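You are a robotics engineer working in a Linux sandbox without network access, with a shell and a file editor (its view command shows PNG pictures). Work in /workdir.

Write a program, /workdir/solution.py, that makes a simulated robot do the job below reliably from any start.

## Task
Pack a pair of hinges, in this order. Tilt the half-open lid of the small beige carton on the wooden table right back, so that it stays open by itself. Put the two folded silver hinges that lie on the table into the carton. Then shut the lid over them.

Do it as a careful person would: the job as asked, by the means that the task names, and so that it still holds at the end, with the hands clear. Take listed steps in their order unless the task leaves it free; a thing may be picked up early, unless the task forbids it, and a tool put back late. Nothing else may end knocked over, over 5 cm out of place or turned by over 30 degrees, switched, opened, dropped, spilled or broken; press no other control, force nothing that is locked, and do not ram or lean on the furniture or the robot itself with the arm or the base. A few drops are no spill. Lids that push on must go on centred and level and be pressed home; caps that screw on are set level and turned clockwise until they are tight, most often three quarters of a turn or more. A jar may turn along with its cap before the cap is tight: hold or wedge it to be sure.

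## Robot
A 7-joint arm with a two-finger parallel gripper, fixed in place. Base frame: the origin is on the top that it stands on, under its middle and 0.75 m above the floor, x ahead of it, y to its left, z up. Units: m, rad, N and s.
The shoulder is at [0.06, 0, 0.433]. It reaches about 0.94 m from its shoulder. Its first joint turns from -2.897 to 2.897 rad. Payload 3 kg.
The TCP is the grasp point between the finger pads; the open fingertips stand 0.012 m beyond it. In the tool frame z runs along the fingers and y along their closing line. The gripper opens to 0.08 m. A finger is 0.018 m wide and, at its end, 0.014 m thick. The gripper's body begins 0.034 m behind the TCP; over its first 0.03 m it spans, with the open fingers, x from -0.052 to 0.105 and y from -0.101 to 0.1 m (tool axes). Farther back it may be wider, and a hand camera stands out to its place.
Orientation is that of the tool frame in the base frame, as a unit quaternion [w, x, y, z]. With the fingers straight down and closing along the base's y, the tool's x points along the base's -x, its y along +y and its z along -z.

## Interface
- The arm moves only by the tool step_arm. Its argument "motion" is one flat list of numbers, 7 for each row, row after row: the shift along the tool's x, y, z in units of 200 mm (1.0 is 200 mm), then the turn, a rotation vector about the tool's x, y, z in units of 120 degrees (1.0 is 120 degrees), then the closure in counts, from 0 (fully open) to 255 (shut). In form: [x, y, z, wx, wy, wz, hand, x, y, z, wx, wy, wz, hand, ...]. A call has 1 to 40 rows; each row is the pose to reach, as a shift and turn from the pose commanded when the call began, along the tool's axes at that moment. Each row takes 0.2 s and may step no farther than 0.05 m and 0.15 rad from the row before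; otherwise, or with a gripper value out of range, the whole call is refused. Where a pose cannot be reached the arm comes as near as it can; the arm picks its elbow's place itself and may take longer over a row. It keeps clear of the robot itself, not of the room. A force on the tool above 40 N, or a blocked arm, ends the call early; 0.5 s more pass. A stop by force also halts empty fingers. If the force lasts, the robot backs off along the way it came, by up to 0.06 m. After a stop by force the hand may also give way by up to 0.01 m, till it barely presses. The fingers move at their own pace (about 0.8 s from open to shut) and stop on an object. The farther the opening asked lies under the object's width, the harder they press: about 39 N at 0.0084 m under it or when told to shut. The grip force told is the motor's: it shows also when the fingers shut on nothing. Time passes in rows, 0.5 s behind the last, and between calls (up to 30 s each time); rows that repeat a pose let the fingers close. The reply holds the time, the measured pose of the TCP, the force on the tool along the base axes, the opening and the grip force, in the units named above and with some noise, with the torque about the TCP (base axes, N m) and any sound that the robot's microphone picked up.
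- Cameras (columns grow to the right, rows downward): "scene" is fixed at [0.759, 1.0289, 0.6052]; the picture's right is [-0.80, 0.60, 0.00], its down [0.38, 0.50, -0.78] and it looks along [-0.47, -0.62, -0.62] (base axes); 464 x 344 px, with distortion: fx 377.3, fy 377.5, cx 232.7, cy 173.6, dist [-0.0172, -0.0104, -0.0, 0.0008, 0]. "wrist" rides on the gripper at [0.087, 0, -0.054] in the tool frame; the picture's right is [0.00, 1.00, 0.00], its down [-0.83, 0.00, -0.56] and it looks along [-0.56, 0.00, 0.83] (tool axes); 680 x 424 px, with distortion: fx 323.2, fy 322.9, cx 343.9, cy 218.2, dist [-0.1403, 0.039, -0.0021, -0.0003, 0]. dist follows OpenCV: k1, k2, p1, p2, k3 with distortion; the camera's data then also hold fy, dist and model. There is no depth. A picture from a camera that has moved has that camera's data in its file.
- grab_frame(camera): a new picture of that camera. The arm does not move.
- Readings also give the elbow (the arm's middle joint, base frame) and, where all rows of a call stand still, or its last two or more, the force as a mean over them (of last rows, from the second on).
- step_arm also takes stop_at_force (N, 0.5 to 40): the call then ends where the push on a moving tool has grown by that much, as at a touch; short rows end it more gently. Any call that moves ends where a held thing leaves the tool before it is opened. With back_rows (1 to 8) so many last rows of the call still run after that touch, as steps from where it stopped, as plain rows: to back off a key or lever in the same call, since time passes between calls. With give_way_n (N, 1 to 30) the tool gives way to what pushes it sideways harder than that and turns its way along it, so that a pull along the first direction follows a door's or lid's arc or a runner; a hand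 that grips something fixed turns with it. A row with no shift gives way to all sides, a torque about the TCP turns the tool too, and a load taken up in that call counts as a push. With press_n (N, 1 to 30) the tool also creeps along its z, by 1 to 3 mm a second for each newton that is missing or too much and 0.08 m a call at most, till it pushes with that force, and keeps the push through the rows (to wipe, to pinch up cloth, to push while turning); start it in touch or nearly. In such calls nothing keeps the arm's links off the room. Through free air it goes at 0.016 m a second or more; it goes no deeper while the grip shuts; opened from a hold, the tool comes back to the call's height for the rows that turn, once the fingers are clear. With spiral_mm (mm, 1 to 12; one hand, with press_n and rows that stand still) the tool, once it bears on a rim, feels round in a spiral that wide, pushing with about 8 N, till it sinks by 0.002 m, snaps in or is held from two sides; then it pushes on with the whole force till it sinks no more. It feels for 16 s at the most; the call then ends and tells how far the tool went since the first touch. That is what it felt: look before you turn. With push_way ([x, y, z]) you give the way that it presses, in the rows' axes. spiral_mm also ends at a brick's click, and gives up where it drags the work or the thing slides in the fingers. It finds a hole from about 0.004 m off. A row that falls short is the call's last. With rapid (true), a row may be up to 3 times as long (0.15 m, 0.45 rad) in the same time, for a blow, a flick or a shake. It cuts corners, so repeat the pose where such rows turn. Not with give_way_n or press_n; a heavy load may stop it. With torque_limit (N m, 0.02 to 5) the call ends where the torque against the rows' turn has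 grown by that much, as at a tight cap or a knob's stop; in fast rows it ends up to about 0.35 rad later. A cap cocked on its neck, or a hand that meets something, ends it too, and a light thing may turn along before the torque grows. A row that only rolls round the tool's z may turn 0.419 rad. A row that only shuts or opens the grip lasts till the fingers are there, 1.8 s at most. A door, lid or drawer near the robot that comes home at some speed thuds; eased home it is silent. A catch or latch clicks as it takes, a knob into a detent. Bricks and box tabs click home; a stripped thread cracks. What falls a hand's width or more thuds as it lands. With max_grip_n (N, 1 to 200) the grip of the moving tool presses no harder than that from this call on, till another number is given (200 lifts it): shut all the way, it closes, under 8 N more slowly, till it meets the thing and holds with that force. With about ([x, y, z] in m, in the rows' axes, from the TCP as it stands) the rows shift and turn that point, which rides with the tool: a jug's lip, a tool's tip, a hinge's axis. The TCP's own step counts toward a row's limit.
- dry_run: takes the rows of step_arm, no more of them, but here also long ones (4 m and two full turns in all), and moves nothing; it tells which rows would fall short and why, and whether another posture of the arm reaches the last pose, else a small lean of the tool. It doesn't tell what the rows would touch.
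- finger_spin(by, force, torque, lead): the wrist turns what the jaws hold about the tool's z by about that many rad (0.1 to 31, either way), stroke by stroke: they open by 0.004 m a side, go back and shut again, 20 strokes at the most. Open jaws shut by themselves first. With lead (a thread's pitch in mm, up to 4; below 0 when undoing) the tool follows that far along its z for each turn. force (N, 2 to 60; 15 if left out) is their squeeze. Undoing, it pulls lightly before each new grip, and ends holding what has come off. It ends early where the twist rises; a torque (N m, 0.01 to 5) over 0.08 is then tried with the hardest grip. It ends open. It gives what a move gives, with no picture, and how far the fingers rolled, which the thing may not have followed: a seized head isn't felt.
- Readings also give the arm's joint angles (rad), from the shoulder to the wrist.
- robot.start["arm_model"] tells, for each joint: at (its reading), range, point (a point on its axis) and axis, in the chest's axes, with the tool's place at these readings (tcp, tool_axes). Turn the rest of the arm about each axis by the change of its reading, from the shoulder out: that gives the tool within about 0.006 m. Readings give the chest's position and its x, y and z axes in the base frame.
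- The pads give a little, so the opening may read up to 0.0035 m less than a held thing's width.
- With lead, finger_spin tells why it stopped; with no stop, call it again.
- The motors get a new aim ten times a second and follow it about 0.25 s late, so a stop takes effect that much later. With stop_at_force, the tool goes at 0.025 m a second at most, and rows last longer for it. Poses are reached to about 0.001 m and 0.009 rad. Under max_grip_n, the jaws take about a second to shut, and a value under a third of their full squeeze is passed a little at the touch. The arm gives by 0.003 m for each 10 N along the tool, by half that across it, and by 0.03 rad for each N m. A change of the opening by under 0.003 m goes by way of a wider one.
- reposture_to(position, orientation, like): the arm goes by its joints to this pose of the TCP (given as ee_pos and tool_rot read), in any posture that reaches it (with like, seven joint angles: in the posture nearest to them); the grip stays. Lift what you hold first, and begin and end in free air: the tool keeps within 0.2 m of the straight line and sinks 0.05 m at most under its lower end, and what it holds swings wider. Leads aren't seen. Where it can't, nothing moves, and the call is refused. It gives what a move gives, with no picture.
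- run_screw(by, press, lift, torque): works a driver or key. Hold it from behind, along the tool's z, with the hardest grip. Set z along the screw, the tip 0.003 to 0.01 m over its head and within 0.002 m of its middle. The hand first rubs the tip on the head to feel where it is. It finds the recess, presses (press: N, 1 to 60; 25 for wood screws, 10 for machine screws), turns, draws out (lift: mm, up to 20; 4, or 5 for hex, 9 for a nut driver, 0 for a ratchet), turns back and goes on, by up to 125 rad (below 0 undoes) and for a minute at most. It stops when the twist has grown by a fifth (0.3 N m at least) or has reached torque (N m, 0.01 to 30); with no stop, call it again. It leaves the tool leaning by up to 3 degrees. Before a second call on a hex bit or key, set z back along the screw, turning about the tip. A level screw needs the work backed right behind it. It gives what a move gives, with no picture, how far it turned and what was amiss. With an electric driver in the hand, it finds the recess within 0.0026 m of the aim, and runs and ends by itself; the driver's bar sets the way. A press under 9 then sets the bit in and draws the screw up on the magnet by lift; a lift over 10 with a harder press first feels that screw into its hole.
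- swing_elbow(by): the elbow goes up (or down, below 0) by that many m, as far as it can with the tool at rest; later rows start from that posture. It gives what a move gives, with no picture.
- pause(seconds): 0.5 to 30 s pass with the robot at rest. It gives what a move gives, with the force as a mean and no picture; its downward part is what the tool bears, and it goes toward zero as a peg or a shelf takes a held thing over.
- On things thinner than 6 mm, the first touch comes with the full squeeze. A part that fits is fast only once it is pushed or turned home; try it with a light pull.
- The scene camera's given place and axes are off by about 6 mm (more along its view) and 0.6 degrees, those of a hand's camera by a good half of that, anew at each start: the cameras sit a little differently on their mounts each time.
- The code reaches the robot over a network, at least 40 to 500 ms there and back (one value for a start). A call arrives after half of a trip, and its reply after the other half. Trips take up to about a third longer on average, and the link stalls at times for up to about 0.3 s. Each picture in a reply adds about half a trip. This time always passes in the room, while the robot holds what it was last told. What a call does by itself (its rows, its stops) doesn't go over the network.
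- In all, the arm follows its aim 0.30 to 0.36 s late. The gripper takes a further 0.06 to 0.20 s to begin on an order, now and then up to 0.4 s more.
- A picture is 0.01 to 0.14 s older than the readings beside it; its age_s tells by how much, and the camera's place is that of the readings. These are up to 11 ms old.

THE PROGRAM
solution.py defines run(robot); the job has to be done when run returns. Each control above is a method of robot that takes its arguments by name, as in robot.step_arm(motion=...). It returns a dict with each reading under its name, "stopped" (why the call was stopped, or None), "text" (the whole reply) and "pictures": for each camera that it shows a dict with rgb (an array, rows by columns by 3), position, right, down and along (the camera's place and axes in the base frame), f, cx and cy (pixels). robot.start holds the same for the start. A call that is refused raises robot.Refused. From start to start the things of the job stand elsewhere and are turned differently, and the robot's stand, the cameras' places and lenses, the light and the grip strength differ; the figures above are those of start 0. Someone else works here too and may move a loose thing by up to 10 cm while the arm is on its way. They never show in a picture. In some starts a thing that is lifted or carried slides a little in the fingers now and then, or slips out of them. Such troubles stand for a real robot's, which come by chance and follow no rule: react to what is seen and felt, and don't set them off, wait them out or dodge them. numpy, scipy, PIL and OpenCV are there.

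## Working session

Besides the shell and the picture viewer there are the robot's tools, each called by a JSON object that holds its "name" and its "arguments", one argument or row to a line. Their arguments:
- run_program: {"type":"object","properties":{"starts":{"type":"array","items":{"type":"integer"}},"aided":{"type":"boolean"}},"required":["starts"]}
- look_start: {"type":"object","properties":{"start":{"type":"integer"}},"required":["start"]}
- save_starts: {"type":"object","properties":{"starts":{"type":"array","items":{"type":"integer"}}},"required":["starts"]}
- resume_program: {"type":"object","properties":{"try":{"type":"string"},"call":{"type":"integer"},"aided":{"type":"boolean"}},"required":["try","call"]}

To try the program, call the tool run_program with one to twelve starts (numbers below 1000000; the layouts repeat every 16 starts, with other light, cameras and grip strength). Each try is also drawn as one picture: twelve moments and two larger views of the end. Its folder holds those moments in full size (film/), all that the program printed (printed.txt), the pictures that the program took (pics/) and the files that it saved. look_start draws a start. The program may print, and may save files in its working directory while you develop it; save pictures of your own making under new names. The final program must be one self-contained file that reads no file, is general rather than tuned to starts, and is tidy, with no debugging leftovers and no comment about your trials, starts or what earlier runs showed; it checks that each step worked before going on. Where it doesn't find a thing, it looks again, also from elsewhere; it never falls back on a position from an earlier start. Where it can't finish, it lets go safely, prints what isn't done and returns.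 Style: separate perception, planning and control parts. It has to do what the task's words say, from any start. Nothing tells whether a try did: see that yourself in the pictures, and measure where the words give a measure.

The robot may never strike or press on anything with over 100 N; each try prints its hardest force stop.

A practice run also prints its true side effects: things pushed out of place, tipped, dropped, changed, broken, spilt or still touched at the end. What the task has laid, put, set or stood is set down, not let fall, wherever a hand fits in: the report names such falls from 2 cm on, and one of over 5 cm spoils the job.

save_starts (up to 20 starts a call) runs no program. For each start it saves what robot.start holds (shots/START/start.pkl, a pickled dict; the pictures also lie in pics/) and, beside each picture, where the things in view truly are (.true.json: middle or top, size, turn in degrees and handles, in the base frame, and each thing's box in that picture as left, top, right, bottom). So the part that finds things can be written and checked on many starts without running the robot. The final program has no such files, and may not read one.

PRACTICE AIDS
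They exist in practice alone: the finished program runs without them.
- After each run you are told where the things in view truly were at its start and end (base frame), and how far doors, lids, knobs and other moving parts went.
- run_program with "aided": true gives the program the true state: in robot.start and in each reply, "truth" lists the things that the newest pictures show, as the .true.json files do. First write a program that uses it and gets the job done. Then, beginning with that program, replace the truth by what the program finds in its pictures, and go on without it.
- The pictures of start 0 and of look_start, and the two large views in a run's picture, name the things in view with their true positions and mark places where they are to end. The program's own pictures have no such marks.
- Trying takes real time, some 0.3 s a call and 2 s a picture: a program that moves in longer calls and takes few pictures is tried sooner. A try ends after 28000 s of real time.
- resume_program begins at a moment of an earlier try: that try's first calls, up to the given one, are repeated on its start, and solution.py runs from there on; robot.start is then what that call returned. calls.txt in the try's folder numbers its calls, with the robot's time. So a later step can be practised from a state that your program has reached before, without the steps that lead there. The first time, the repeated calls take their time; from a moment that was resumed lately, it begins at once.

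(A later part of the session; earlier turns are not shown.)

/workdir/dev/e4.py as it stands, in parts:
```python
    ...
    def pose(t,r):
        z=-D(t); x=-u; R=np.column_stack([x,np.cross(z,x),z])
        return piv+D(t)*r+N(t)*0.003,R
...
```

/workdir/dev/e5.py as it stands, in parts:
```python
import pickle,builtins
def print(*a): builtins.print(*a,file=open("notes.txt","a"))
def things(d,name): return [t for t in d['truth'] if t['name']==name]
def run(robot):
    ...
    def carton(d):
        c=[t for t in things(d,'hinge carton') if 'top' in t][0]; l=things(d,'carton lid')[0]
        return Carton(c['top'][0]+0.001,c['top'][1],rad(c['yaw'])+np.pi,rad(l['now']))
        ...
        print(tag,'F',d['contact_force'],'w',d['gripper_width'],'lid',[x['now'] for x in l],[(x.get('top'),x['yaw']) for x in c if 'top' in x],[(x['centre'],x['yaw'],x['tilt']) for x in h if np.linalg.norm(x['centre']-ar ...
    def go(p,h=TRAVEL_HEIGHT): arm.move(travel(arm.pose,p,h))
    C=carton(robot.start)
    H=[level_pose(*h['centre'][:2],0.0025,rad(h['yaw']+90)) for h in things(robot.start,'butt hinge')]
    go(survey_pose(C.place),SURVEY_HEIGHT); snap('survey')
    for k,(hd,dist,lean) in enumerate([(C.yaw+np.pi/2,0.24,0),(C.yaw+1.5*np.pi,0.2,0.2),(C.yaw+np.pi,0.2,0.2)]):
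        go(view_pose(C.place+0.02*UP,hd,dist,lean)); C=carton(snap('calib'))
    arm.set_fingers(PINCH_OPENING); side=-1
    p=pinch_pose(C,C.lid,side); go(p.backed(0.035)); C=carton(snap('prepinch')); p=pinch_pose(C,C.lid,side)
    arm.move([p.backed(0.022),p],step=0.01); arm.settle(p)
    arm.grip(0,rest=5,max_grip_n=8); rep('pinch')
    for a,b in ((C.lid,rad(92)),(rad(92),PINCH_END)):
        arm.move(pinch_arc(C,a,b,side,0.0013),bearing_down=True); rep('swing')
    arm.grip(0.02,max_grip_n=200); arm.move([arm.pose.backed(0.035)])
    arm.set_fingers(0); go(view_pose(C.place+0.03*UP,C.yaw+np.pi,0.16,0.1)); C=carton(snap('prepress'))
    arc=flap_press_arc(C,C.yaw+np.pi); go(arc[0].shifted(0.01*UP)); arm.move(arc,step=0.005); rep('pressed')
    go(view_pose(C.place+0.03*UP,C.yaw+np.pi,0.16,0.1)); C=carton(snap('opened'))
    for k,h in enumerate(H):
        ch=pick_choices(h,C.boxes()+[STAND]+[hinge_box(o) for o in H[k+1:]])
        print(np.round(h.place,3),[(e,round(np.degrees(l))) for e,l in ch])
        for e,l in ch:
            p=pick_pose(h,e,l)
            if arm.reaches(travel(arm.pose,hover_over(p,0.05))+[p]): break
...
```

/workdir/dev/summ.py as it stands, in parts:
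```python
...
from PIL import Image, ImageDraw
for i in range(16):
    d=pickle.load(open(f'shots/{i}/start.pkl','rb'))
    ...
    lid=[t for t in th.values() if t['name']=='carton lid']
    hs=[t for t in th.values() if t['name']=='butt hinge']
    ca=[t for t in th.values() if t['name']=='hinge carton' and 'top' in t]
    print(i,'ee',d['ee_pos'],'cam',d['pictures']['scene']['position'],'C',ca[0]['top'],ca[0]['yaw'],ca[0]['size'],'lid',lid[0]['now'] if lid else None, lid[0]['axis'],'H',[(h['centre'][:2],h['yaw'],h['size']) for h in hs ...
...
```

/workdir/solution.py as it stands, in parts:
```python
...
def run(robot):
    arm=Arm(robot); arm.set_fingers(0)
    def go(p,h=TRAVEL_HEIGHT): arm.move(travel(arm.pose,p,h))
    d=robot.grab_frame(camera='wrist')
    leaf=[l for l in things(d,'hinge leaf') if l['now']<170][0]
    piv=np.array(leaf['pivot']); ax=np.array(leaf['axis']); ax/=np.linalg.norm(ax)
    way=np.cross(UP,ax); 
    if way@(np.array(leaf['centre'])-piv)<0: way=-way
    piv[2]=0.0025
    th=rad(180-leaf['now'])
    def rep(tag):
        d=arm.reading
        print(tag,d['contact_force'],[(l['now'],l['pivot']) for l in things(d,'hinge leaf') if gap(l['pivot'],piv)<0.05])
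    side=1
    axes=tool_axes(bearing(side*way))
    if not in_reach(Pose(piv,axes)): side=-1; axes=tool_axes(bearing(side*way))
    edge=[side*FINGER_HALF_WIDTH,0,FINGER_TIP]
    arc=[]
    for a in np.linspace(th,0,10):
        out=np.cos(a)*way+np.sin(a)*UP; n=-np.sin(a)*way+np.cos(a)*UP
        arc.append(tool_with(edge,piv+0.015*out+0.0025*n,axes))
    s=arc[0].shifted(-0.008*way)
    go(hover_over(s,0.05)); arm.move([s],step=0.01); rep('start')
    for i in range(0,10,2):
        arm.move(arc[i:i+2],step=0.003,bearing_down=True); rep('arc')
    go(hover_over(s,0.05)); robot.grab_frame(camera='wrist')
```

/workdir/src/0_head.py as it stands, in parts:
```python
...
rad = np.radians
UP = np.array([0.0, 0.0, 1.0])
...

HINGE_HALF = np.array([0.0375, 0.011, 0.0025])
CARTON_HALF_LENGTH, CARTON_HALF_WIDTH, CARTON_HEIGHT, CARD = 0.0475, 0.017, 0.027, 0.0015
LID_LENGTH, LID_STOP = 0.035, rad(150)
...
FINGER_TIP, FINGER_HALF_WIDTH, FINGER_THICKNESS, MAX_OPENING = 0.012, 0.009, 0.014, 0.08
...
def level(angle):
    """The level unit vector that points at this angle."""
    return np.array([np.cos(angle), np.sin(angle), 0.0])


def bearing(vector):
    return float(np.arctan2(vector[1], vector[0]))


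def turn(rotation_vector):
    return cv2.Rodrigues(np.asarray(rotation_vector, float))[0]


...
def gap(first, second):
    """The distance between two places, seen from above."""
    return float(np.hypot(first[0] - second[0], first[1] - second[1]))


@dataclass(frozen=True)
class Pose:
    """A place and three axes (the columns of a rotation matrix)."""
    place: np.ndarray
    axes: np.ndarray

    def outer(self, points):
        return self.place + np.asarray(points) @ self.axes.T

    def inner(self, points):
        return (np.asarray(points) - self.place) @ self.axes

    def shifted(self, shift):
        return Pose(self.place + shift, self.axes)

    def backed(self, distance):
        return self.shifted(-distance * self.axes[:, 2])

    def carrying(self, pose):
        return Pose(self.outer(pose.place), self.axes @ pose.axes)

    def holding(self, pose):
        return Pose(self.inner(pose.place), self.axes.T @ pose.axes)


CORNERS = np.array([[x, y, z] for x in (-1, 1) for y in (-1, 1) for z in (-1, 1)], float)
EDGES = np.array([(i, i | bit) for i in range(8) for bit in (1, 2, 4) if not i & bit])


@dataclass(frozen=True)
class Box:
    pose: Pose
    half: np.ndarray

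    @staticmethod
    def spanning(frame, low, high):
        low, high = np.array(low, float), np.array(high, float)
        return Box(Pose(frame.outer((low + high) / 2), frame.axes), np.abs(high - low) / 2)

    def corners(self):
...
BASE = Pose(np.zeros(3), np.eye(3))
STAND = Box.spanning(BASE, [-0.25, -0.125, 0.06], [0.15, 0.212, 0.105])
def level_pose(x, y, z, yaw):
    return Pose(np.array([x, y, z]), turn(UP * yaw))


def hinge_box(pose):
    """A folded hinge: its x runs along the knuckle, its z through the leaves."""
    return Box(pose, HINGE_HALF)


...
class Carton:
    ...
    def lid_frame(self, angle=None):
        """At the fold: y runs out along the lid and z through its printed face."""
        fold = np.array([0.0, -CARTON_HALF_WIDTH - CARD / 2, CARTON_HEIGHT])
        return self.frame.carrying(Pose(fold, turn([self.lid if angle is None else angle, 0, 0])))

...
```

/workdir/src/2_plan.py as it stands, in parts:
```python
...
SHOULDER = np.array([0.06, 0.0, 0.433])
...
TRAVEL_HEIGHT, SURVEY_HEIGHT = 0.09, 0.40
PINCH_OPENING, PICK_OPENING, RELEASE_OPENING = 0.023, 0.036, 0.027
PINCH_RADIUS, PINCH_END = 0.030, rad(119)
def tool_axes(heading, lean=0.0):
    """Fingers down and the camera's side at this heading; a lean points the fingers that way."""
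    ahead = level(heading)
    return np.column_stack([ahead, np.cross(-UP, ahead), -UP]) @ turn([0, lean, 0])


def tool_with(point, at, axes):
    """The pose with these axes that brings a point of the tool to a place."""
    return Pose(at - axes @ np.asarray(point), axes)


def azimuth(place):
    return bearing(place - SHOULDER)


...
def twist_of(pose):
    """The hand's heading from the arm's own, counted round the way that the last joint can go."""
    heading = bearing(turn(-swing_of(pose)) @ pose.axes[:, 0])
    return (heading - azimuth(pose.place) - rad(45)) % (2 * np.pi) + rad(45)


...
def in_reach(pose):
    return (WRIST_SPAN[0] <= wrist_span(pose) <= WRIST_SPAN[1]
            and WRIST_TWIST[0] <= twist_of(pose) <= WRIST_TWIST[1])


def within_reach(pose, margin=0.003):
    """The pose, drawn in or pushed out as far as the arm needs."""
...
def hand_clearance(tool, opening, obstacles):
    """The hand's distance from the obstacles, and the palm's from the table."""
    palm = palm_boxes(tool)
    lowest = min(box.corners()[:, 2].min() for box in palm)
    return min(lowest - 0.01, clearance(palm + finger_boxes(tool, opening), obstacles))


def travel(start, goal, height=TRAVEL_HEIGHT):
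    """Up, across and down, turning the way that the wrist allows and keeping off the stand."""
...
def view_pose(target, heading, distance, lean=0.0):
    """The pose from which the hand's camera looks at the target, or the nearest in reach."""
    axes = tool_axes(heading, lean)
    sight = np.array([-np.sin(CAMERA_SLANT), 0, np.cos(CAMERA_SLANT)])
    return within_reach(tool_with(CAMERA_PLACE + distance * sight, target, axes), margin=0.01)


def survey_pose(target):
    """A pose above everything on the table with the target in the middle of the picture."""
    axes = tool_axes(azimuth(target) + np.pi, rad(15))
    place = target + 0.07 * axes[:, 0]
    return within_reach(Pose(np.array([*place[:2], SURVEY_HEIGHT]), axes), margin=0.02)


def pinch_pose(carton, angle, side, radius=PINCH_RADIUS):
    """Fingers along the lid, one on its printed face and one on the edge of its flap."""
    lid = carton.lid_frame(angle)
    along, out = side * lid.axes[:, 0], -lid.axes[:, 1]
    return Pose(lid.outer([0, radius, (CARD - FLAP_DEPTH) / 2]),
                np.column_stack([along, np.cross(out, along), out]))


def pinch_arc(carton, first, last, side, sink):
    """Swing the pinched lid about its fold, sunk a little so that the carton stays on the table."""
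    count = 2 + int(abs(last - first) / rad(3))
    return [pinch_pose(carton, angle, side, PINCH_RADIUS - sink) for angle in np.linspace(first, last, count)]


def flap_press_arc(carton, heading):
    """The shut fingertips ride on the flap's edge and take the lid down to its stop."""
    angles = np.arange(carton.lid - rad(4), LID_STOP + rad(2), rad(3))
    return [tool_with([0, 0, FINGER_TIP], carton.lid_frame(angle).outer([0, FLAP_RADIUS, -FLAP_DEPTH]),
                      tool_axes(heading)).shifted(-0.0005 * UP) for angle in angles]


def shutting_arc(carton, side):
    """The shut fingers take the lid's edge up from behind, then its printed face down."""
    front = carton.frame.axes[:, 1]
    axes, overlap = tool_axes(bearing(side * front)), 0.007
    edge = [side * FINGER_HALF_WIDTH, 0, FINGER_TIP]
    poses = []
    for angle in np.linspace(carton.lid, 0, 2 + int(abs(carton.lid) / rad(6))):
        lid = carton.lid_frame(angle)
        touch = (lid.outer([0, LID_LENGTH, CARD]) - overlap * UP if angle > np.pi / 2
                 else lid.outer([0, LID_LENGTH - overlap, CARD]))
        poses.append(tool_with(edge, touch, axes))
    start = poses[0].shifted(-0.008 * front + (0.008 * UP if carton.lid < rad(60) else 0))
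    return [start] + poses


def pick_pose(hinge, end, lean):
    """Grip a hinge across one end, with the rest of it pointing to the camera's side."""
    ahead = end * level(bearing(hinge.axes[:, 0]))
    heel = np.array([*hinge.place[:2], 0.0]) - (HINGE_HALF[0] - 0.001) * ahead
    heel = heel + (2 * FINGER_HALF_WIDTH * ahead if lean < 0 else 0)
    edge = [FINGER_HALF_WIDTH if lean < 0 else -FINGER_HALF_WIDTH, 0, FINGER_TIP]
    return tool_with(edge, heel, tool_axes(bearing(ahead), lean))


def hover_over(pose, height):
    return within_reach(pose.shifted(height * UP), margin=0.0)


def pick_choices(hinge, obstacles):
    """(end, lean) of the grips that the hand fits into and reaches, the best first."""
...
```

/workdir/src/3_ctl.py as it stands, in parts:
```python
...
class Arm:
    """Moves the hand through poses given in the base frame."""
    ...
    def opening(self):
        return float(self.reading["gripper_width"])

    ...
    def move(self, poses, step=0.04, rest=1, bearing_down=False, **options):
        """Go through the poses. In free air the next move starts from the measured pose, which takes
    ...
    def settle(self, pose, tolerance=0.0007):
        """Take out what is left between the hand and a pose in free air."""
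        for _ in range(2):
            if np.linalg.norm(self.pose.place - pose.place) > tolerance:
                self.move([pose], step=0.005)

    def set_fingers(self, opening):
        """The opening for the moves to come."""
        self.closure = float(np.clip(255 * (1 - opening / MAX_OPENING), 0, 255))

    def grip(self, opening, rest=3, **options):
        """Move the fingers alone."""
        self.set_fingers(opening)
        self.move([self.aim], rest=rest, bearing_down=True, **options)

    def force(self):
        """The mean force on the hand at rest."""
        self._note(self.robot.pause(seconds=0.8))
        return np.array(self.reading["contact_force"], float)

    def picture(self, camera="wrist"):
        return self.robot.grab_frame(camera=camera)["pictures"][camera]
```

```bash
cd /workdir && python - <<'E'
s=open('src/0_head.py').read()
s=s.replace('''HINGE_HALF = np.array([0.0375, 0.011, 0.0025])
''','''HINGE_HALF = np.array([0.0375, 0.011, 0.0026])
LEAF_LENGTH, KNUCKLE = 0.0194, 0.0026
''')
s=s.replace('''@dataclass(frozen=True)
class Carton:''','''@dataclass(frozen=True)
class Hinge:
    """A hinge at rest, with its x along the knuckle. Its leaves gape by an angle, and it lies on
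    one of them or stands on both like a roof."""
    x: float
    y: float
    yaw: float
    gape: float = 0.0
    roof: bool = False

    @property
    def place(self):
        return np.array([self.x, self.y, 0.0])

    @property
    def frame(self):
        return level_pose(self.x, self.y, KNUCKLE, self.yaw)

    @property
    def folded(self):
        return self.gape < rad(14) and not self.roof

    def _leaves(self, knuckle):
        first, a = (-(np.pi + self.gape) / 2 if self.roof else 0.0), HINGE_HALF[0]
        return [Box.spanning(Pose(knuckle.place, knuckle.axes @ turn([angle, 0, 0])),
                             [-a, -KNUCKLE, 0], [a, LEAF_LENGTH, side * KNUCKLE])
                for angle, side in ((first, -1), (first + self.gape, 1))]

    def knuckle_frame(self):
        corners = np.vstack([leaf.corners() for leaf in self._leaves(BASE)])
        low, high = corners.min(0), corners.max(0)
        return self.frame.carrying(Pose(np.array([0, -(low[1] + high[1]) / 2, -low[2] - KNUCKLE]), BASE.axes))

    def boxes(self):
        return self._leaves(self.knuckle_frame()) if self.gape or self.roof else [hinge_box(self.frame)]


@dataclass(frozen=True)
class Carton:''')
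open('src/0_head.py','w').write(s)
s=open('src/2_plan.py').read()
a=s.index('def shutting_arc'); b=s.index('def pick_pose')
s=s[:a]+'''def closing_arc(fold, angle, length, thickness, overlap, side):
    """The shut fingers take a lid's or leaf's edge up from behind, then its outer face down.
    The fold's x is the axis and its y is where the edge ends up."""
    front = fold.axes[:, 1]
    axes, edge = tool_axes(bearing(side * front)), [side * FINGER_HALF_WIDTH, 0, FINGER_TIP]
    poses = []
    for angle in np.linspace(angle, 0, 2 + int(abs(angle) / rad(6))):
        swung = Pose(fold.place, fold.axes @ turn([angle, 0, 0]))
        touch = (swung.outer([0, length, thickness]) - overlap * UP if angle > np.pi / 2
                 else swung.outer([0, length - overlap, thickness]))
        poses.append(tool_with(edge, np.maximum(touch, [-np.inf, -np.inf, 0.001]), axes))
    start = poses[0].shifted(-0.008 * front + (0.008 * UP if len(poses) < 11 else 0))
    return [start] + poses


def shutting_arc(carton, side):
    return closing_arc(carton.lid_frame(0.0), carton.lid, LID_LENGTH, CARD, 0.007, side)


def folding_arc(hinge, side):
    return closing_arc(hinge.knuckle_frame(), hinge.gape, LEAF_LENGTH, KNUCKLE, 0.005, side)


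'''+s[b:]
s=s.replace('''    ahead = end * level(bearing(hinge.axes[:, 0]))
    heel = np.array([*hinge.place[:2], 0.0]) - (HINGE_HALF[0] - 0.001) * ahead''','''    ahead = end * level(hinge.yaw)
    heel = hinge.place - (HINGE_HALF[0] - 0.001) * ahead''')
open('src/2_plan.py','w').write(s)
E
cat > dev/e7.py <<'E'
import pickle,builtins
def print(*a): builtins.print(*a,file=open("notes.txt","a"))
def things(d,name): return [t for t in d['truth'] if t['name']==name]
def true_hinge(d,near):
    b=min(things(d,'butt hinge'),key=lambda t:gap(t['centre'],near)); l=min(things(d,'hinge leaf'),key=lambda t:gap(t['centre'],b['centre']))
    g=rad(180-l['now']); ax=np.array(l['axis']); piv=np.array(l['pivot'])
    roof=piv[2]>0.007
    low=min([b['centre'],l['centre']],key=lambda c:c[2]); yaw=bearing(ax)
    if np.cross(UP,ax)@(np.array(low)-piv)<0: yaw+=np.pi
    h=Hinge(0,0,yaw,g if g>0.03 else 0.0,roof); k=h.knuckle_frame().place
    return replace(h,x=piv[0]-k[0],y=piv[1]-k[1])
def run(robot):
    arm=Arm(robot); LOG=[]; rng=np.random.default_rng(1)
    def snap(tag,cam='wrist'):
        d=robot.grab_frame(camera=cam); LOG.append(dict(tag=tag,pic=d['pictures'][cam],truth=d['truth'],reading=arm.reading)); pickle.dump(LOG,open('log.pkl','wb')); return d
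    def go(p,h=TRAVEL_HEIGHT): arm.move(travel(arm.pose,p,h))
    c=[t for t in things(robot.start,'hinge carton') if 'top' in t][0]
    hs=things(robot.start,'butt hinge'); print(c,hs)
    home=np.array(max(hs,key=lambda t:-abs(gap(t['centre'],SHOULDER)-0.45))['centre']); home[2]=0
    go(survey_pose(home),SURVEY_HEIGHT); h=true_hinge(snap('survey'),home)
    def show(tag,h): print(tag,'gape %.0f roof %d'%(np.degrees(h.gape),h.roof),np.round([h.x,h.y],3),round(np.degrees(h.yaw)))
    def heading(h): return h.yaw if rad(130)<twist_of(Pose(h.place,tool_axes(h.yaw)))<=rad(310) else h.yaw+np.pi
    def look(h,tag,n=2):
        for s in (1,-1)[:n]:
            hd=heading(h); p=view_pose(h.place,hd+s*rad(45),0.17); go(p); d=snap(tag)
        return true_hinge(d,h.place)
    for k in range(12):
        e,l=pick_choices(h,[STAND])[0]; p=pick_pose(h,e,l)
        arm.set_fingers(PICK_OPENING); go(hover_over(p,0.03)); arm.move([p],step=0.008); arm.grip(0)
        if arm.opening<0.015: print('miss'); 
        q=tool_with([0.03,0,0.01],home+0.08*UP,tool_axes(azimuth(home)+np.pi+rng.uniform(-.5,.5),-rng.uniform(-0.1,0.7))@turn([rng.uniform(-.3,.3),0,0]))
        try:
            arm.move([hover_over(p,0.02)]); go(q); arm.grip(0.026)
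        except Interrupted as ex: print('INT',ex)
        arm.set_fingers(0); go(view_pose(home,azimuth(home)+np.pi,0.25)); h=true_hinge(snap('dropped'),home); show('drop %d'%k,h)
        for n in range(4):
            if h.folded: break
            h=look(h,'open')
            if h.roof or h.gape>rad(160):
                p=tool_with([0,0,FINGER_TIP],h.place+0.0005*UP,tool_axes(heading(h)))
                arm.set_fingers(0.055); go(hover_over(p,0.04)); arm.move([p],step=0.01); arm.grip(0,rest=8,max_grip_n=8); w=arm.opening
                if w>0.03:
                    try: arm.move([hover_over(p,0.015)],step=0.003,rest=5); w=(w,arm.opening); arm.move([p],step=0.003,stop_at_force=3)
                    except Interrupted as ex: print('INT',ex)
                arm.grip(0.05,max_grip_n=200); print('  squeezed',w); arm.move([hover_over(p,0.04)]); arm.set_fingers(0)
                h=true_hinge(snap('squeezed'),h.place)
                if h.roof:
                    a=tool_with([0,0,FINGER_TIP],h.place+0.016*UP,tool_axes(heading(h))); y=a.axes[:,1]
                    go(a.shifted(-0.022*y)); arm.move([a.shifted(0.003*y)],step=0.004)
            else:
                side=1 if in_reach(folding_arc(h,1)[0]) else -1
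                arc=folding_arc(h,side); go(hover_over(arc[0],0.04)); arm.move(arc[:1],step=0.01); arm.move(arc[1:],step=0.004)
            h=look(h,'after',1); show('   after',h)
        if not h.folded: break
E
cat src/0_head.py src/2_plan.py src/3_ctl.py dev/e7.py > solution.py; python dev/summ.py 2>/dev/null | head -40
```

```text
0 ee [0.1144, 0.5042, 0.323] cam [0.759  1.0289 0.6052] C [0.424, 0.354, 0.001] -135.0 [0.091, 0.031] lid 65.0 [0.71, 0.71, 0.0] H [([0.605, 0.628], -40.0, [0.022, 0.075, 0.005]), ([0.376, 0.435], -101.0, [0.022, 0.075, 0.005])] (344, 464, 3) (424, 680, 3) 323.2
1 ee [0.4768, 0.2694, 0.3114] cam [0.334  0.9691 0.553 ] C [0.389, 0.318, 0.001] -135.0 [0.091, 0.031] lid 65.0 [0.71, 0.71, 0.0] H [([0.561, 0.489], 66.0, [0.022, 0.075, 0.005]), ([0.27, 0.301], 125.0, [0.022, 0.075, 0.005])] (344, 464, 3) (424, 680, 3) 323.2
2 ee [0.181, 0.3958, 0.2612] cam [0.861  0.2768 0.7683] C [0.495, 0.424, 0.001] -135.0 [0.091, 0.031] lid 65.0 [0.71, 0.71, 0.0] H [([0.545, 0.572], 128.0, [0.022, 0.075, 0.005]), ([0.262, 0.278], 22.0, [0.022, 0.075, 0.005])] (344, 464, 3) (424, 680, 3) 323.2
3 ee [0.2801, 0.4132, 0.2894] cam [ 0.7217 -0.1254  0.5888] C [0.424, 0.354, 0.001] -135.0 [0.091, 0.031] lid 65.0 [0.71, 0.71, 0.0] H [([0.609, 0.51], -57.0, [0.022, 0.075, 0.005]), ([0.353, 0.452], 149.0, [0.022, 0.075, 0.005])] (344, 464, 3) (424, 680, 3) 323.2
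4 ee [0.4817, 0.057, 0.2716] cam [-0.1954  0.3834  0.7018] C [0.424, 0.354, 0.001] -135.0 [0.091, 0.031] lid 65.0 [0.71, 0.71, 0.0] H [([0.506, 0.396], -115.0, [0.022, 0.075, 0.005]), ([0.28, 0.111], 45.0, [0.022, 0.075, 0.005])] (344, 464, 3) (424, 680, 3) 323.2
5 ee [0.4835, -0.0392, 0.2606] cam [0.321  0.8564 0.5965] C [0.424, 0.354, 0.001] -135.0 [0.091, 0.031] lid 65.0 [0.71, 0.71, 0.0] H [([0.476, 0.49], -125.0, [0.022, 0.075, 0.005]), ([0.488, 0.308], -37.0, [0.022, 0.075, 0.005])] (344, 464, 3) (424, 680, 3) 323.2
6 ee [0.091, 0.4085, 0.2529] cam [0.6677 0.8486 0.7884] C [0.389, 0.318, 0.001] -135.0 [0.091, 0.031] lid 65.0 [0.71, 0.71, 0.0] H [([0.542, 0.662], 131.0, [0.022, 0.075, 0.005]), ([0.336, 0.259], 52.0, [0.022, 0.075, 0.005])] (344, 464, 3) (424, 680, 3) 323.2
7 ee [0.1471, 0.5339, 0.2995] cam [0.3762 0.7735 0.7317] C [0.424, 0.354, 0.001] -135.0 [0.091, 0.031] lid 65.0 [0.71, 0.71, 0.0] H [([0.364, 0.392], 32.0, [0.022, 0.075, 0.005]), ([0.191, 0.277], 35.0, [0.022, 0.075, 0.005])] (344, 464, 3) (424, 680, 3) 323.2
8 ee [0.2896, 0.3459, 0.3143] cam [0.0826 0.9627 0.7143] C [0.46, 0.389, 0.001] -135.0 [0.091, 0.031] lid 65.0 [0.71, 0.71, 0.0] H [([0.588, 0.647], 132.0, [0.022, 0.075, 0.005]), ([0.293, 0.221], 99.0, [0.022, 0.075, 0.005])] (344, 464, 3) (424, 680, 3) 323.2
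9 ee [0.5157, 0.2179, 0.3217] cam [0.0039 0.7425 0.7943] C [0.566, 0.495, 0.001] -135.0 [0.091, 0.031] lid 65.0 [0.71, 0.71, 0.0] H [([0.65, 0.57], 72.0, [0.022, 0.075, 0.005]), ([0.224, 0.311], 56.0, [0.022, 0.075, 0.005])] (344, 464, 3) (424, 680, 3) 323.2
10 ee [0.1469, 0.4624, 0.2597] cam [0.6527 0.9283 0.8805] C [0.389, 0.318, 0.001] -135.0 [0.091, 0.031] lid 65.0 [0.71, 0.71, 0.0] H [([0.3, 0.428], -57.0, [0.022, 0.075, 0.005]), ([0.28, 0.264], 37.0, [0.022, 0.075, 0.005])] (344, 464, 3) (424, 680, 3) 323.2
11 ee [0.4428, 0.3037, 0.3279] cam [0.7828 1.1778 0.854 ] C [0.424, 0.354, 0.001] -135.0 [0.091, 0.031] lid 65.0 [0.71, 0.71, 0.0] H [([0.657, 0.472], -47.0, [0.022, 0.075, 0.005]), ([0.371, 0.418], 177.0, [0.022, 0.075, 0.005])] (344, 464, 3) (424, 680, 3) 323.2
12 ee [0.2819, -0.2984, 0.2418] cam [0.7556 0.494  0.6235] C [0.55, -0.05, 0.001] 180.0 [0.091, 0.031] lid 65.0 [1.0, 0.0, 0.0] H [([0.742, -0.14], 163.0, [0.022, 0.075, 0.005]), ([0.3, 0.01], 134.0, [0.022, 0.075, 0.005])] (344, 464, 3) (424, 680, 3) 323.2
13 ee [0.5191, -0.0076, 0.3451] cam [0.865  0.8059 0.6224] C [0.424, 0.354, 0.001] -135.0 [0.091, 0.031] lid 65.0 [0.71, 0.71, 0.0] H [([0.602, 0.493], -2.0, [0.022, 0.075, 0.005]), ([0.375, 0.407], 109.0, [0.022, 0.075, 0.005])] (344, 464, 3) (424, 680, 3) 323.2
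14 ee [0.4105, -0.0008, 0.2803] cam [-0.2755  0.331   0.6484] C [0.389, 0.318, 0.001] -135.0 [0.091, 0.031] lid 65.0 [0.71, 0.71, 0.0] H [([0.474, 0.501], 9.0, [0.022, 0.075, 0.005]), ([0.335, 0.179], -145.0, [0.022, 0.075, 0.005])] (344, 464, 3) (424, 680, 3) 323.2
15 ee [0.5152, 0.1168, 0.3118] cam [1.1738 0.141  0.6017] C [0.55, -0.05, 0.001] 180.0 [0.091, 0.031] lid 65.0 [1.0, 0.0, 0.0] H [([0.809, 0.026], 161.0, [0.022, 0.075, 0.005]), ([0.272, -0.017], 76.0, [0.022, 0.075, 0.005])] (344, 464, 3) (424, 680, 3) 323.2
```

```bash
cd /workdir && sed -i "s/go(survey_pose(home),SURVEY_HEIGHT); h=true_hinge(snap('survey'),home)/go(survey_pose(home),SURVEY_HEIGHT); h=true_hinge(snap('survey'),home); home=np.array([0.42,0.31,0])/" dev/e7.py && cat src/0_head.py src/2_plan.py src/3_ctl.py dev/e7.py > solution.py
```

```text
(no output)
```

{"name": "run_program", "arguments": {
  "starts": [9],
  "aided": true
}}

```text
start 9: the program crashed; ended at 81 s after 36 calls; force stops 1, the hardest at 40 N; side effects: none; picture: runs/009_start9/film.png
truly, at the start (base frame, m): carton lid middle [0.572, 0.489, 0.045], turned to 65.0 degrees (shut 0.0, open 150.0); butt hinge middle [0.65, 0.57, 0.003], turned 72.0 degrees; hinge carton top [0.566, 0.495, 0.001], turned -135.0 degrees; butt hinge middle [0.224, 0.311, 0.003], turned 56.0 degrees; twin electrodes middle [0.702, 0.147, 0.135], slid to -0.0 (shut 0.0, open 0.031); bench welder main switch middle [0.62, -0.007, 0.106], turned to 0.0 degrees (shut 0.0, open 90.0); welding shuttle middle [0.649, 0.143, 0.028], slid to 0.0 (shut 0.0, open 0.105); bench welder heat dial middle [0.572, -0.056, 0.106], turned to 0.0 degrees (shut -50.0, open 50.0); bench welder weld button middle [0.615,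 -0.106, 0.211], slid to -0.0 (shut 0.0, open 0.005); bench welder counter reset button middle [0.525, -0.105, 0.107], slid to -0.0 (shut 0.0, open 0.003); steel flap blank middle [0.46, 0.0, 0.001], turned -114.0 degrees; hinge carton middle [0.566, 0.495, 0.014], turned -135.0 degrees; hinge leaf middle [0.223, 0.309, 0.005], turned to 180.0 degrees (shut 180.0, open 0.0); steel flap blank middle [0.366, -0.047, 0.001], turned -148.0 degrees
truly, at the end (base frame, m): carton lid middle [0.572, 0.489, 0.045], turned to 65.0 degrees (shut 0.0, open 150.0); butt hinge middle [0.65, 0.57, 0.003], turned 72.0 degrees; hinge carton top [0.566, 0.495, 0.001], turned -135.0 degrees; butt hinge middle [0.465, 0.3, 0.003], turned -74.0 degrees; hinge leaf middle [0.464, 0.302, 0.001], turned to 180.0 degrees (shut 180.0, open 0.0); hinge carton middle [0.566, 0.495, 0.014], turned -135.0 degrees; welding shuttle middle [0.649, 0.143, 0.028], slid to 0.0 (shut 0.0, open 0.105); twin electrodes middle [0.702, 0.147, 0.135], slid to -0.0 (shut 0.0, open 0.031); hinge leaf middle [0.649, 0.568, 0.005], turned to 180.0 degrees (shut 180.0, open 0.0); steel flap blank middle [0.46, 0.0, 0.001], turned -114.0 degrees; bench welder main switch middle [0.62, -0.007, 0.106], turned to 0.0 degrees (shut 0.0, open 90.0); steel flap blank middle [0.366, -0.047, 0.001], turned -148.0 degrees; bench welder counter reset button middle [0.525, -0.105, 0.107], slid to -0.0 (shut 0.0, open 0.003)
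truly, parts that move: carton lid turns from 0 (shut) to 150 (open) degrees: 65 at the start, 65 to 65 on the way, 65 at the end; twin electrodes slides from 0 (shut) to 31 (open) mm: -0 at the start, -0 to -0 on the way, -0 at the end; bench welder main switch turns from 0 (shut) to 90 (open) degrees: 0 at the start, 0 to 0 on the way, 0 at the end; welding shuttle slides from 0 (shut) to 105 (open) mm: 0 at the start, 0 to 0 on the way, 0 at the end; bench welder heat dial turns from -50 (shut) to 50 (open) degrees: 0 at the start, 0 to 0 on the way, 0 at the end; bench welder weld button slides from 0 (shut) to 5 (open) mm: -0 at the start, -0 to -0 on the way, -0 at the end; bench welder counter reset button slides from 0 (shut) to 3 (open) mm: -0 at the start, -0 to -0 on the way, -0 at the end; hinge leaf turns from 180 (shut) to 0 (open) degrees: 180 at the start, 180 to 180 on the way, 180 at the end
Traceback (most recent call last):
  File "solution.py", line 537, in run
    arm.set_fingers(PICK_OPENING); go(hover_over(p,0.03)); arm.move([p],step=0.008); arm.grip(0)
                                                           ~~~~~~~~^^^^^^^^^^^^^^^^
  File "solution.py", line 483, in move
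    raise Interrupted(self.reading["stopped"] or "the arm fell short")
<run_path>.Interrupted: stopped in row 5: the force on the tool passed its limit at 40 N (the readings are from after the stop); the commanded pose is now the measured one
```

```bash
cd /workdir && cut -c1-200 runs/009_start9/notes.txt
```

```text
{'name': 'hinge carton', 'top': [0.566, 0.495, 0.001], 'size': [0.091, 0.031], 'yaw': -135.0} [{'name': 'butt hinge', 'centre': [0.65, 0.57, 0.003], 'size': [0.022, 0.075, 0.005], 'yaw': 72.0, 'tilt':
drop 0 gape 0 roof 0 [0.433 0.349] -168
drop 1 gape 0 roof 0 [0.419 0.315] 67
drop 2 gape 0 roof 0 [0.428 0.314] 49
drop 3 gape 0 roof 0 [0.465 0.3  ] 16
```

```bash
cd /workdir && python - <<'E'
s=open('dev/e7.py').read()
s=s.replace("arm.move([p],step=0.008); arm.grip(0)","arm.move([p.shifted(0.005*UP)],step=0.012); arm.move([p],step=0.002); arm.grip(0)")
s=s.replace("arm.move([p],step=0.01); arm.grip(0,rest=8","arm.move([p.shifted(0.005*UP)],step=0.012); arm.move([p],step=0.002); arm.grip(0,rest=8")
s=s.replace("go(q); arm.grip(0.026)","go(q.shifted(0.05*q.axes[:,1])); arm.set_fingers(0.026); arm.move([q.shifted(-0.03*q.axes[:,1])],step=0.025)")
s=s.replace("home+0.08*UP","home+0.095*UP").replace("range(12)","range(16)").replace("default_rng(1)","default_rng(2)")
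open('dev/e7.py','w').write(s)
E
cat src/0_head.py src/2_plan.py src/3_ctl.py dev/e7.py > solution.py
```

```text
(no output)
```

{"name": "run_program", "arguments": {
  "starts": [9],
  "aided": true
}}

```text
start 9: the program ran to its end; ended at 346 s after 172 calls; force stops 0; side effects: none; picture: runs/010_start9/film.png
truly, at the start (base frame, m): carton lid middle [0.572, 0.489, 0.045], turned to 65.0 degrees (shut 0.0, open 150.0); butt hinge middle [0.65, 0.57, 0.003], turned 72.0 degrees; hinge carton top [0.566, 0.495, 0.001], turned -135.0 degrees; butt hinge middle [0.224, 0.311, 0.003], turned 56.0 degrees; twin electrodes middle [0.702, 0.147, 0.135], slid to -0.0 (shut 0.0, open 0.031); bench welder main switch middle [0.62, -0.007, 0.106], turned to 0.0 degrees (shut 0.0, open 90.0); welding shuttle middle [0.649, 0.143, 0.028], slid to 0.0 (shut 0.0, open 0.105); bench welder heat dial middle [0.572, -0.056, 0.106], turned to 0.0 degrees (shut -50.0, open 50.0); bench welder weld button middle [0.615, -0.106, 0.211], slid to -0.0 (shut 0.0, open 0.005); bench welder counter reset button middle [0.525, -0.105, 0.107], slid to -0.0 (shut 0.0, open 0.003); steel flap blank middle [0.46, 0.0, 0.001], turned -114.0 degrees; hinge carton middle [0.566, 0.495, 0.014], turned -135.0 degrees; hinge leaf middle [0.223, 0.309, 0.005], turned to 180.0 degrees (shut 180.0, open 0.0); steel flap blank middle [0.366, -0.047, 0.001], turned -148.0 degrees
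truly, at the end (base frame, m): carton lid middle [0.572, 0.489, 0.045], turned to 65.0 degrees (shut 0.0, open 150.0); butt hinge middle [0.65, 0.57, 0.003], turned 72.0 degrees; hinge carton top [0.566, 0.495, 0.001], turned -135.0 degrees; butt hinge middle [0.4, 0.419, 0.003], turned -153.0 degrees; hinge leaf middle [0.402, 0.42, 0.001], turned to 179.7 degrees (shut 180.0, open 0.0); hinge carton middle [0.566, 0.495, 0.014], turned -135.0 degrees; welding shuttle middle [0.649, 0.143, 0.028], slid to 0.0 (shut 0.0, open 0.105); steel flap blank middle [0.46, 0.0, 0.001], turned -114.0 degrees; twin electrodes middle [0.702, 0.147, 0.135], slid to -0.0 (shut 0.0, open 0.031); steel flap blank middle [0.366, -0.047, 0.001], turned -148.0 degrees; hinge leaf middle [0.649, 0.568, 0.005], turned to 180.0 degrees (shut 180.0, open 0.0); steel flap blank middle [0.305, -0.136, 0.001], turned -97.0 degrees
truly, parts that move: carton lid turns from 0 (shut) to 150 (open) degrees: 65 at the start, 65 to 65 on the way, 65 at the end; twin electrodes slides from 0 (shut) to 31 (open) mm: -0 at the start, -0 to -0 on the way, -0 at the end; bench welder main switch turns from 0 (shut) to 90 (open) degrees: 0 at the start, 0 to 0 on the way, 0 at the end; welding shuttle slides from 0 (shut) to 105 (open) mm: 0 at the start, 0 to 0 on the way, 0 at the end; bench welder heat dial turns from -50 (shut) to 50 (open) degrees: 0 at the start, 0 to 0 on the way, 0 at the end; bench welder weld button slides from 0 (shut) to 5 (open) mm: -0 at the start, -0 to -0 on the way, -0 at the end; bench welder counter reset button slides from 0 (shut) to 3 (open) mm: -0 at the start, -0 to -0 on the way, -0 at the end; hinge leaf turns from 180 (shut) to 0 (open) degrees: 180 at the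 start, 92.3 to 180 on the way, 92.3 at the end
```

```bash
cd /workdir && cut -c1-100 runs/010_start9/notes.txt
```

```text
{'name': 'hinge carton', 'top': [0.566, 0.495, 0.001], 'size': [0.091, 0.031], 'yaw': -135.0} [{'nam
drop 0 gape 87 roof 1 [0.428 0.319] -148
  squeezed 0.0051
   after gape 0 roof 0 [0.422 0.33 ] -148
drop 1 gape 0 roof 0 [0.431 0.377] 2
drop 2 gape 0 roof 0 [0.403 0.359] 21
drop 3 gape 0 roof 0 [0.347 0.31 ] -134
drop 4 gape 0 roof 0 [0.421 0.34 ] 15
drop 5 gape 0 roof 0 [0.441 0.374] 53
drop 6 gape 23 roof 0 [0.395 0.338] 17
   after gape 2 roof 0 [0.395 0.339] 17
drop 7 gape 5 roof 0 [0.438 0.378] 12
drop 8 gape 0 roof 0 [0.422 0.362] 24
drop 9 gape 0 roof 0 [0.396 0.336] 45
drop 10 gape 0 roof 0 [0.466 0.299] 126
drop 11 gape 0 roof 0 [0.372 0.354] 68
drop 12 gape 0 roof 0 [0.403 0.352] 44
INT stopped in row 10: the held thing left the tool; the commanded pose is now the measured one
drop 13 gape 0 roof 0 [0.452 0.351] 41
drop 14 gape 0 roof 0 [0.4   0.344] -85
drop 15 gape 0 roof 0 [0.4  0.42] -63
```

```bash
cd /workdir && cat > dev/e8.py <<'E'
import pickle,builtins
def print(*a): builtins.print(*a,file=open("notes.txt","a"))
def things(d,name): return [t for t in d['truth'] if t['name']==name]
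def run(robot):
    arm=Arm(robot); LOG=[]
    def snap(tag,cam='wrist'):
        d=robot.grab_frame(camera=cam); LOG.append(dict(tag=tag,pic=d['pictures'][cam],truth=d['truth'],reading=arm.reading)); pickle.dump(LOG,open('log.pkl','wb')); return d
    def carton(d):
        c=[t for t in things(d,'hinge carton') if 'top' in t][0]; l=things(d,'carton lid')[0]
        return Carton(c['top'][0]+0.001,c['top'][1],rad(c['yaw'])+np.pi,rad(l['now']))
    def rep(tag):
        d=arm.reading
        l=things(d,'carton lid'); c=things(d,'hinge carton'); h=things(d,'butt hinge')
        print(tag,'F',d['contact_force'],'w',d['gripper_width'],'lid',[x['now'] for x in l],[(x.get('top'),x['yaw']) for x in c if 'top' in x],[(x['centre'],x['yaw'],x['tilt']) for x in h if np.linalg.norm(x['centre']-arm.pose.place)<0.1],np.round((arm.pose.place-arm.aim.place)*1000,1))
    def go(p,h=TRAVEL_HEIGHT): arm.move(travel(arm.pose,p,h))
    def down(): return [float(v) for v in -UP@arm.aim.axes]
    C=carton(robot.start)
    H=[Hinge(*h['centre'][:2],rad(h['yaw']+90)) for h in things(robot.start,'butt hinge')]
    go(survey_pose(C.place),SURVEY_HEIGHT)
    arm.set_fingers(PINCH_OPENING); side=-1
    p=pinch_pose(C,C.lid,side); go(p.backed(0.035)); C=carton(snap('prepinch')); p=pinch_pose(C,C.lid,side)
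    arm.move([p.backed(0.022),p],step=0.01); arm.settle(p)
    arm.grip(0,rest=5,max_grip_n=8); rep('pinch')
    arc=pinch_arc(C,C.lid,PINCH_END,side,0.0008)
    arm.move(arc[:1]*5+arc[:10],bearing_down=True,press_n=4,push_way=down()); rep('swing'); print(arm.reading['text'][:300])
    arm.move(arc[10:],bearing_down=True,press_n=4,push_way=down()); rep('swing')
    arm.grip(0.02,max_grip_n=200); arm.move([arm.pose.backed(0.035)])
    arm.set_fingers(0); go(view_pose(C.place+0.03*UP,C.yaw+np.pi,0.16,0.1)); C=carton(snap('prepress'))
    arc=flap_press_arc(C,C.yaw+np.pi); go(arc[0].shifted(0.01*UP)); arm.move(arc,step=0.005); rep('pressed')
    go(view_pose(C.place+0.03*UP,C.yaw+np.pi,0.16,0.1)); C=carton(snap('opened')); print(C)
    for h in H:
        if pick_choices(h,C.boxes()+[STAND]): continue
        best=None
        for hd in rad(np.arange(0,360,15)):
            for lean in rad([0,15,-15,30,-30,45,-45]):
                ax=tool_axes(hd,lean)
                p=tool_with([-np.sign(lean)*FINGER_HALF_WIDTH,0,FINGER_TIP],h.place+0.005*UP,ax)
                if in_reach(p) and in_reach(p.shifted(0.015*UP)):
                    r=min(hand_clearance(q,0,C.boxes()) for q in (p,p.backed(0.025)))
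                    cost=abs(lean)-40*min(r,0.01)+0.3*abs(np.cos(hd-h.yaw))
                    if r>0.002 and (best is None or cost<best[0]): best=(cost,hd,lean,p,r)
        print('drag',h,best and np.degrees(best[1:3]),best and best[4])
        if best is None: continue
        p=best[3]; way=-level(azimuth(h.place)) if gap(h.place,SHOULDER)>0.7 else -C.frame.axes[:,1]
        if gap(h.place,SHOULDER)>0.7: way=turn(UP*rad(-50))@way
        go(within_reach(p.backed(0.035),0)); snap('predrag'); arm.move([p.shifted(0.003*UP)],step=0.01); rep('near')
        arm.move([p]*6,bearing_down=True,press_n=4,push_way=down()); rep('on')
        arm.move([p.shifted(0.05*way)],step=0.005,bearing_down=True,press_n=4,push_way=down()); rep('dragged %s'%np.round(h.place+0.05*way,3))
        arm.move([arm.pose.shifted(0.03*UP)],step=0.01); snap('dragged')
E
cat src/0_head.py src/2_plan.py src/3_ctl.py dev/e8.py > solution.py
```

```text
(no output)
```

{"name": "run_program", "arguments": {
  "starts": [9,8,5],
  "aided": true
}}

```text
start 9: the program ran to its end; ended at 33 s after 16 calls; force stops 0; side effects: none; picture: runs/011_start9/film.png
truly, at the start (base frame, m): carton lid middle [0.572, 0.489, 0.045], turned to 65.0 degrees (shut 0.0, open 150.0); butt hinge middle [0.65, 0.57, 0.003], turned 72.0 degrees; hinge carton top [0.566, 0.495, 0.001], turned -135.0 degrees; butt hinge middle [0.224, 0.311, 0.003], turned 56.0 degrees; twin electrodes middle [0.702, 0.147, 0.135], slid to -0.0 (shut 0.0, open 0.031); bench welder main switch middle [0.62, -0.007, 0.106], turned to 0.0 degrees (shut 0.0, open 90.0); welding shuttle middle [0.649, 0.143, 0.028], slid to 0.0 (shut 0.0, open 0.105); bench welder heat dial middle [0.572, -0.056, 0.106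], turned to 0.0 degrees (shut -50.0, open 50.0); bench welder weld button middle [0.615, -0.106, 0.211], slid to -0.0 (shut 0.0, open 0.005); bench welder counter reset button middle [0.525, -0.105, 0.107], slid to -0.0 (shut 0.0, open 0.003); steel flap blank middle [0.46, 0.0, 0.001], turned -114.0 degrees; hinge carton middle [0.566, 0.495, 0.014], turned -135.0 degrees; hinge leaf middle [0.223, 0.309, 0.005], turned to 180.0 degrees (shut 180.0, open 0.0); steel flap blank middle [0.366, -0.047, 0.001], turned -148.0 degrees
truly, at the end (base frame, m): carton lid middle [0.584, 0.478, 0.037], turned to 150.0 degrees (shut 0.0, open 150.0); butt hinge middle [0.65, 0.57, 0.003], turned 72.0 degrees; hinge carton top [0.559, 0.502, 0.001], turned -134.0 degrees; butt hinge middle [0.224, 0.311, 0.003], turned 56.0 degrees; hinge carton middle [0.559, 0.502, 0.014], turned -134.0 degrees; hinge leaf middle [0.649, 0.568, 0.005], turned to 180.0 degrees (shut 180.0, open 0.0); welding shuttle middle [0.649, 0.143, 0.028], slid to 0.0 (shut 0.0, open 0.105); hinge leaf middle [0.223, 0.309, 0.005], turned to 180.0 degrees (shut 180.0, open 0.0)
truly, parts that move: carton lid turns from 0 (shut) to 150 (open) degrees: 65 at the start, 65 to 150 on the way, 150 at the end; twin electrodes slides from 0 (shut) to 31 (open) mm: -0 at the start, -0 to -0 on the way, -0 at the end; bench welder main switch turns from 0 (shut) to 90 (open) degrees: 0 at the start, 0 to 0 on the way, 0 at the end; welding shuttle slides from 0 (shut) to 105 (open) mm: 0 at the start, 0 to 0 on the way, 0 at the end; bench welder heat dial turns from -50 (shut) to 50 (open) degrees: 0 at the start, 0 to 0 on the way, 0 at the end; bench welder weld button slides from 0 (shut) to 5 (open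) mm: -0 at the start, -0 to -0 on the way, -0 at the end; bench welder counter reset button slides from 0 (shut) to 3 (open) mm: -0 at the start, -0 to -0 on the way, -0 at the end; hinge leaf turns from 180 (shut) to 0 (open) degrees: 180 at the start, 180 to 180 on the way, 180 at the end

start 8: the program ran to its end; ended at 36 s after 17 calls; force stops 0; side effects: none; picture: runs/011_start8/film.png
truly, at the start (base frame, m): carton lid middle [0.466, 0.383, 0.045], turned to 65.0 degrees (shut 0.0, open 150.0); butt hinge middle [0.588, 0.647, 0.003], turned 132.0 degrees; hinge carton top [0.46, 0.389, 0.001], turned -135.0 degrees; butt hinge middle [0.293, 0.221, 0.003], turned 99.0 degrees; hinge leaf middle [0.293, 0.219, 0.005], turned to 180.0 degrees (shut 180.0, open 0.0); hinge carton middle [0.46, 0.389, 0.014], turned -135.0 degrees
truly, at the end (base frame, m): carton lid middle [0.482, 0.366, 0.037], turned to 150.0 degrees (shut 0.0, open 150.0); butt hinge middle [0.588, 0.647, 0.003], turned 132.0 degrees; hinge carton top [0.457, 0.39, 0.001], turned -135.0 degrees; butt hinge middle [0.293, 0.221, 0.003], turned 99.0 degrees; hinge carton middle [0.457, 0.39, 0.014], turned -135.0 degrees; hinge leaf middle [0.293, 0.219, 0.005], turned to 180.0 degrees (shut 180.0, open 0.0); hinge leaf middle [0.589, 0.646, 0.005], turned to 180.0 degrees (shut 180.0, open 0.0); welding shuttle middle [0.543, 0.037, 0.028], slid to 0.0 (shut 0.0, open 0.105)
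truly, parts that move: carton lid turns from 0 (shut) to 150 (open) degrees: 65 at the start, 65 to 150 on the way, 150 at the end; hinge leaf turns from 180 (shut) to 0 (open) degrees: 180 at the start, 180 to 180 on the way, 180 at the end; twin electrodes slides from 0 (shut) to 31 (open) mm: -0 at the start, -0 to -0 on the way, -0 at the end; hinge leaf turns from 180 (shut) to 0 (open) degrees: 180 at the start, 180 to 180 on the way, 180 at the end; hinge leaf turns from 180 (shut) to 0 (open) degrees: 180 at the start, 180 to 180 on the way, 180 at the end; welding shuttle slides from 0 (shut) to 105 (open) mm: 0 at the start, 0 to 0 on the way, 0 at the end

start 5: the program ran to its end; ended at 56 s after 24 calls; force stops 0; side effects: none; picture: runs/011_start5/film.png
truly, at the start (base frame, m): carton lid middle [0.431, 0.347, 0.045], turned to 65.0 degrees (shut 0.0, open 150.0); butt hinge middle [0.476, 0.49, 0.003], turned -125.0 degrees; hinge carton top [0.424, 0.354, 0.001], turned -135.0 degrees; butt hinge middle [0.488, 0.308, 0.003], turned -37.0 degrees; twin electrodes middle [0.561, 0.005, 0.135], slid to -0.0 (shut 0.0, open 0.031); bench welder main switch middle [0.479, -0.149, 0.106], turned to 0.0 degrees (shut 0.0, open 90.0); bench welder weld button middle [0.474, -0.247, 0.211], slid to -0.0 (shut 0.0, open 0.005); bench welder heat dial middle [0.43, -0.197, 0.106], turned to 0.0 degrees (shut -50.0, open 50.0); welding shuttle middle [0.507, 0.002, 0.028], slid to 0.0 (shut 0.0, open 0.105); bench welder counter reset button middle [0.384, -0.247, 0.107], slid to -0.0 (shut 0.0, open 0.003); steel flap blank middle [0.318, -0.141, 0.001], turned -114.0 degrees; steel flap blank middle [0.225, -0.188, 0.001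], turned -148.0 degrees; hinge leaf middle [0.486, 0.309, 0.005], turned to 180.0 degrees (shut 180.0, open 0.0)
truly, at the end (base frame, m): carton lid middle [0.448, 0.331, 0.037], turned to 150.0 degrees (shut 0.0, open 150.0); butt hinge middle [0.476, 0.49, 0.003], turned -125.0 degrees; hinge carton top [0.424, 0.355, 0.001], turned -135.0 degrees; butt hinge middle [0.523, 0.274, 0.003], turned -37.0 degrees; hinge leaf middle [0.521, 0.275, 0.005], turned to 180.0 degrees (shut 180.0, open 0.0); hinge carton middle [0.424, 0.355, 0.014], turned -135.0 degrees; hinge leaf middle [0.477, 0.492, 0.005], turned to 180.0 degrees (shut 180.0, open 0.0); welding shuttle middle [0.507, 0.002, 0.028], slid to 0.0 (shut 0.0, open 0.105); bench welder main switch middle [0.479, -0.149, 0.106], turned to 0.0 degrees (shut 0.0, open 90.0)
truly, parts that move: carton lid turns from 0 (shut) to 150 (open) degrees: 65 at the start, 65 to 150 on the way, 150 at the end; twin electrodes slides from 0 (shut) to 31 (open) mm: -0 at the start, -0 to -0 on the way, -0 at the end; bench welder main switch turns from 0 (shut) to 90 (open) degrees: 0 at the start, 0 to 0 on the way, 0 at the end; bench welder weld button slides from 0 (shut) to 5 (open) mm: -0 at the start, -0 to -0 on the way, -0 at the end; bench welder heat dial turns from -50 (shut) to 50 (open) degrees: 0 at the start, 0 to 0 on the way, 0 at the end; welding shuttle slides from 0 (shut) to 105 (open) mm: 0 at the start, 0 to 0 on the way, 0 at the end; bench welder counter reset button slides from 0 (shut) to 3 (open) mm: -0 at the start, -0 to -0 on the way, -0 at the end; hinge leaf turns from 180 (shut) to 0 (open) degrees: 180 at the start, 180 to 180 on the way, 180 at the end
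```

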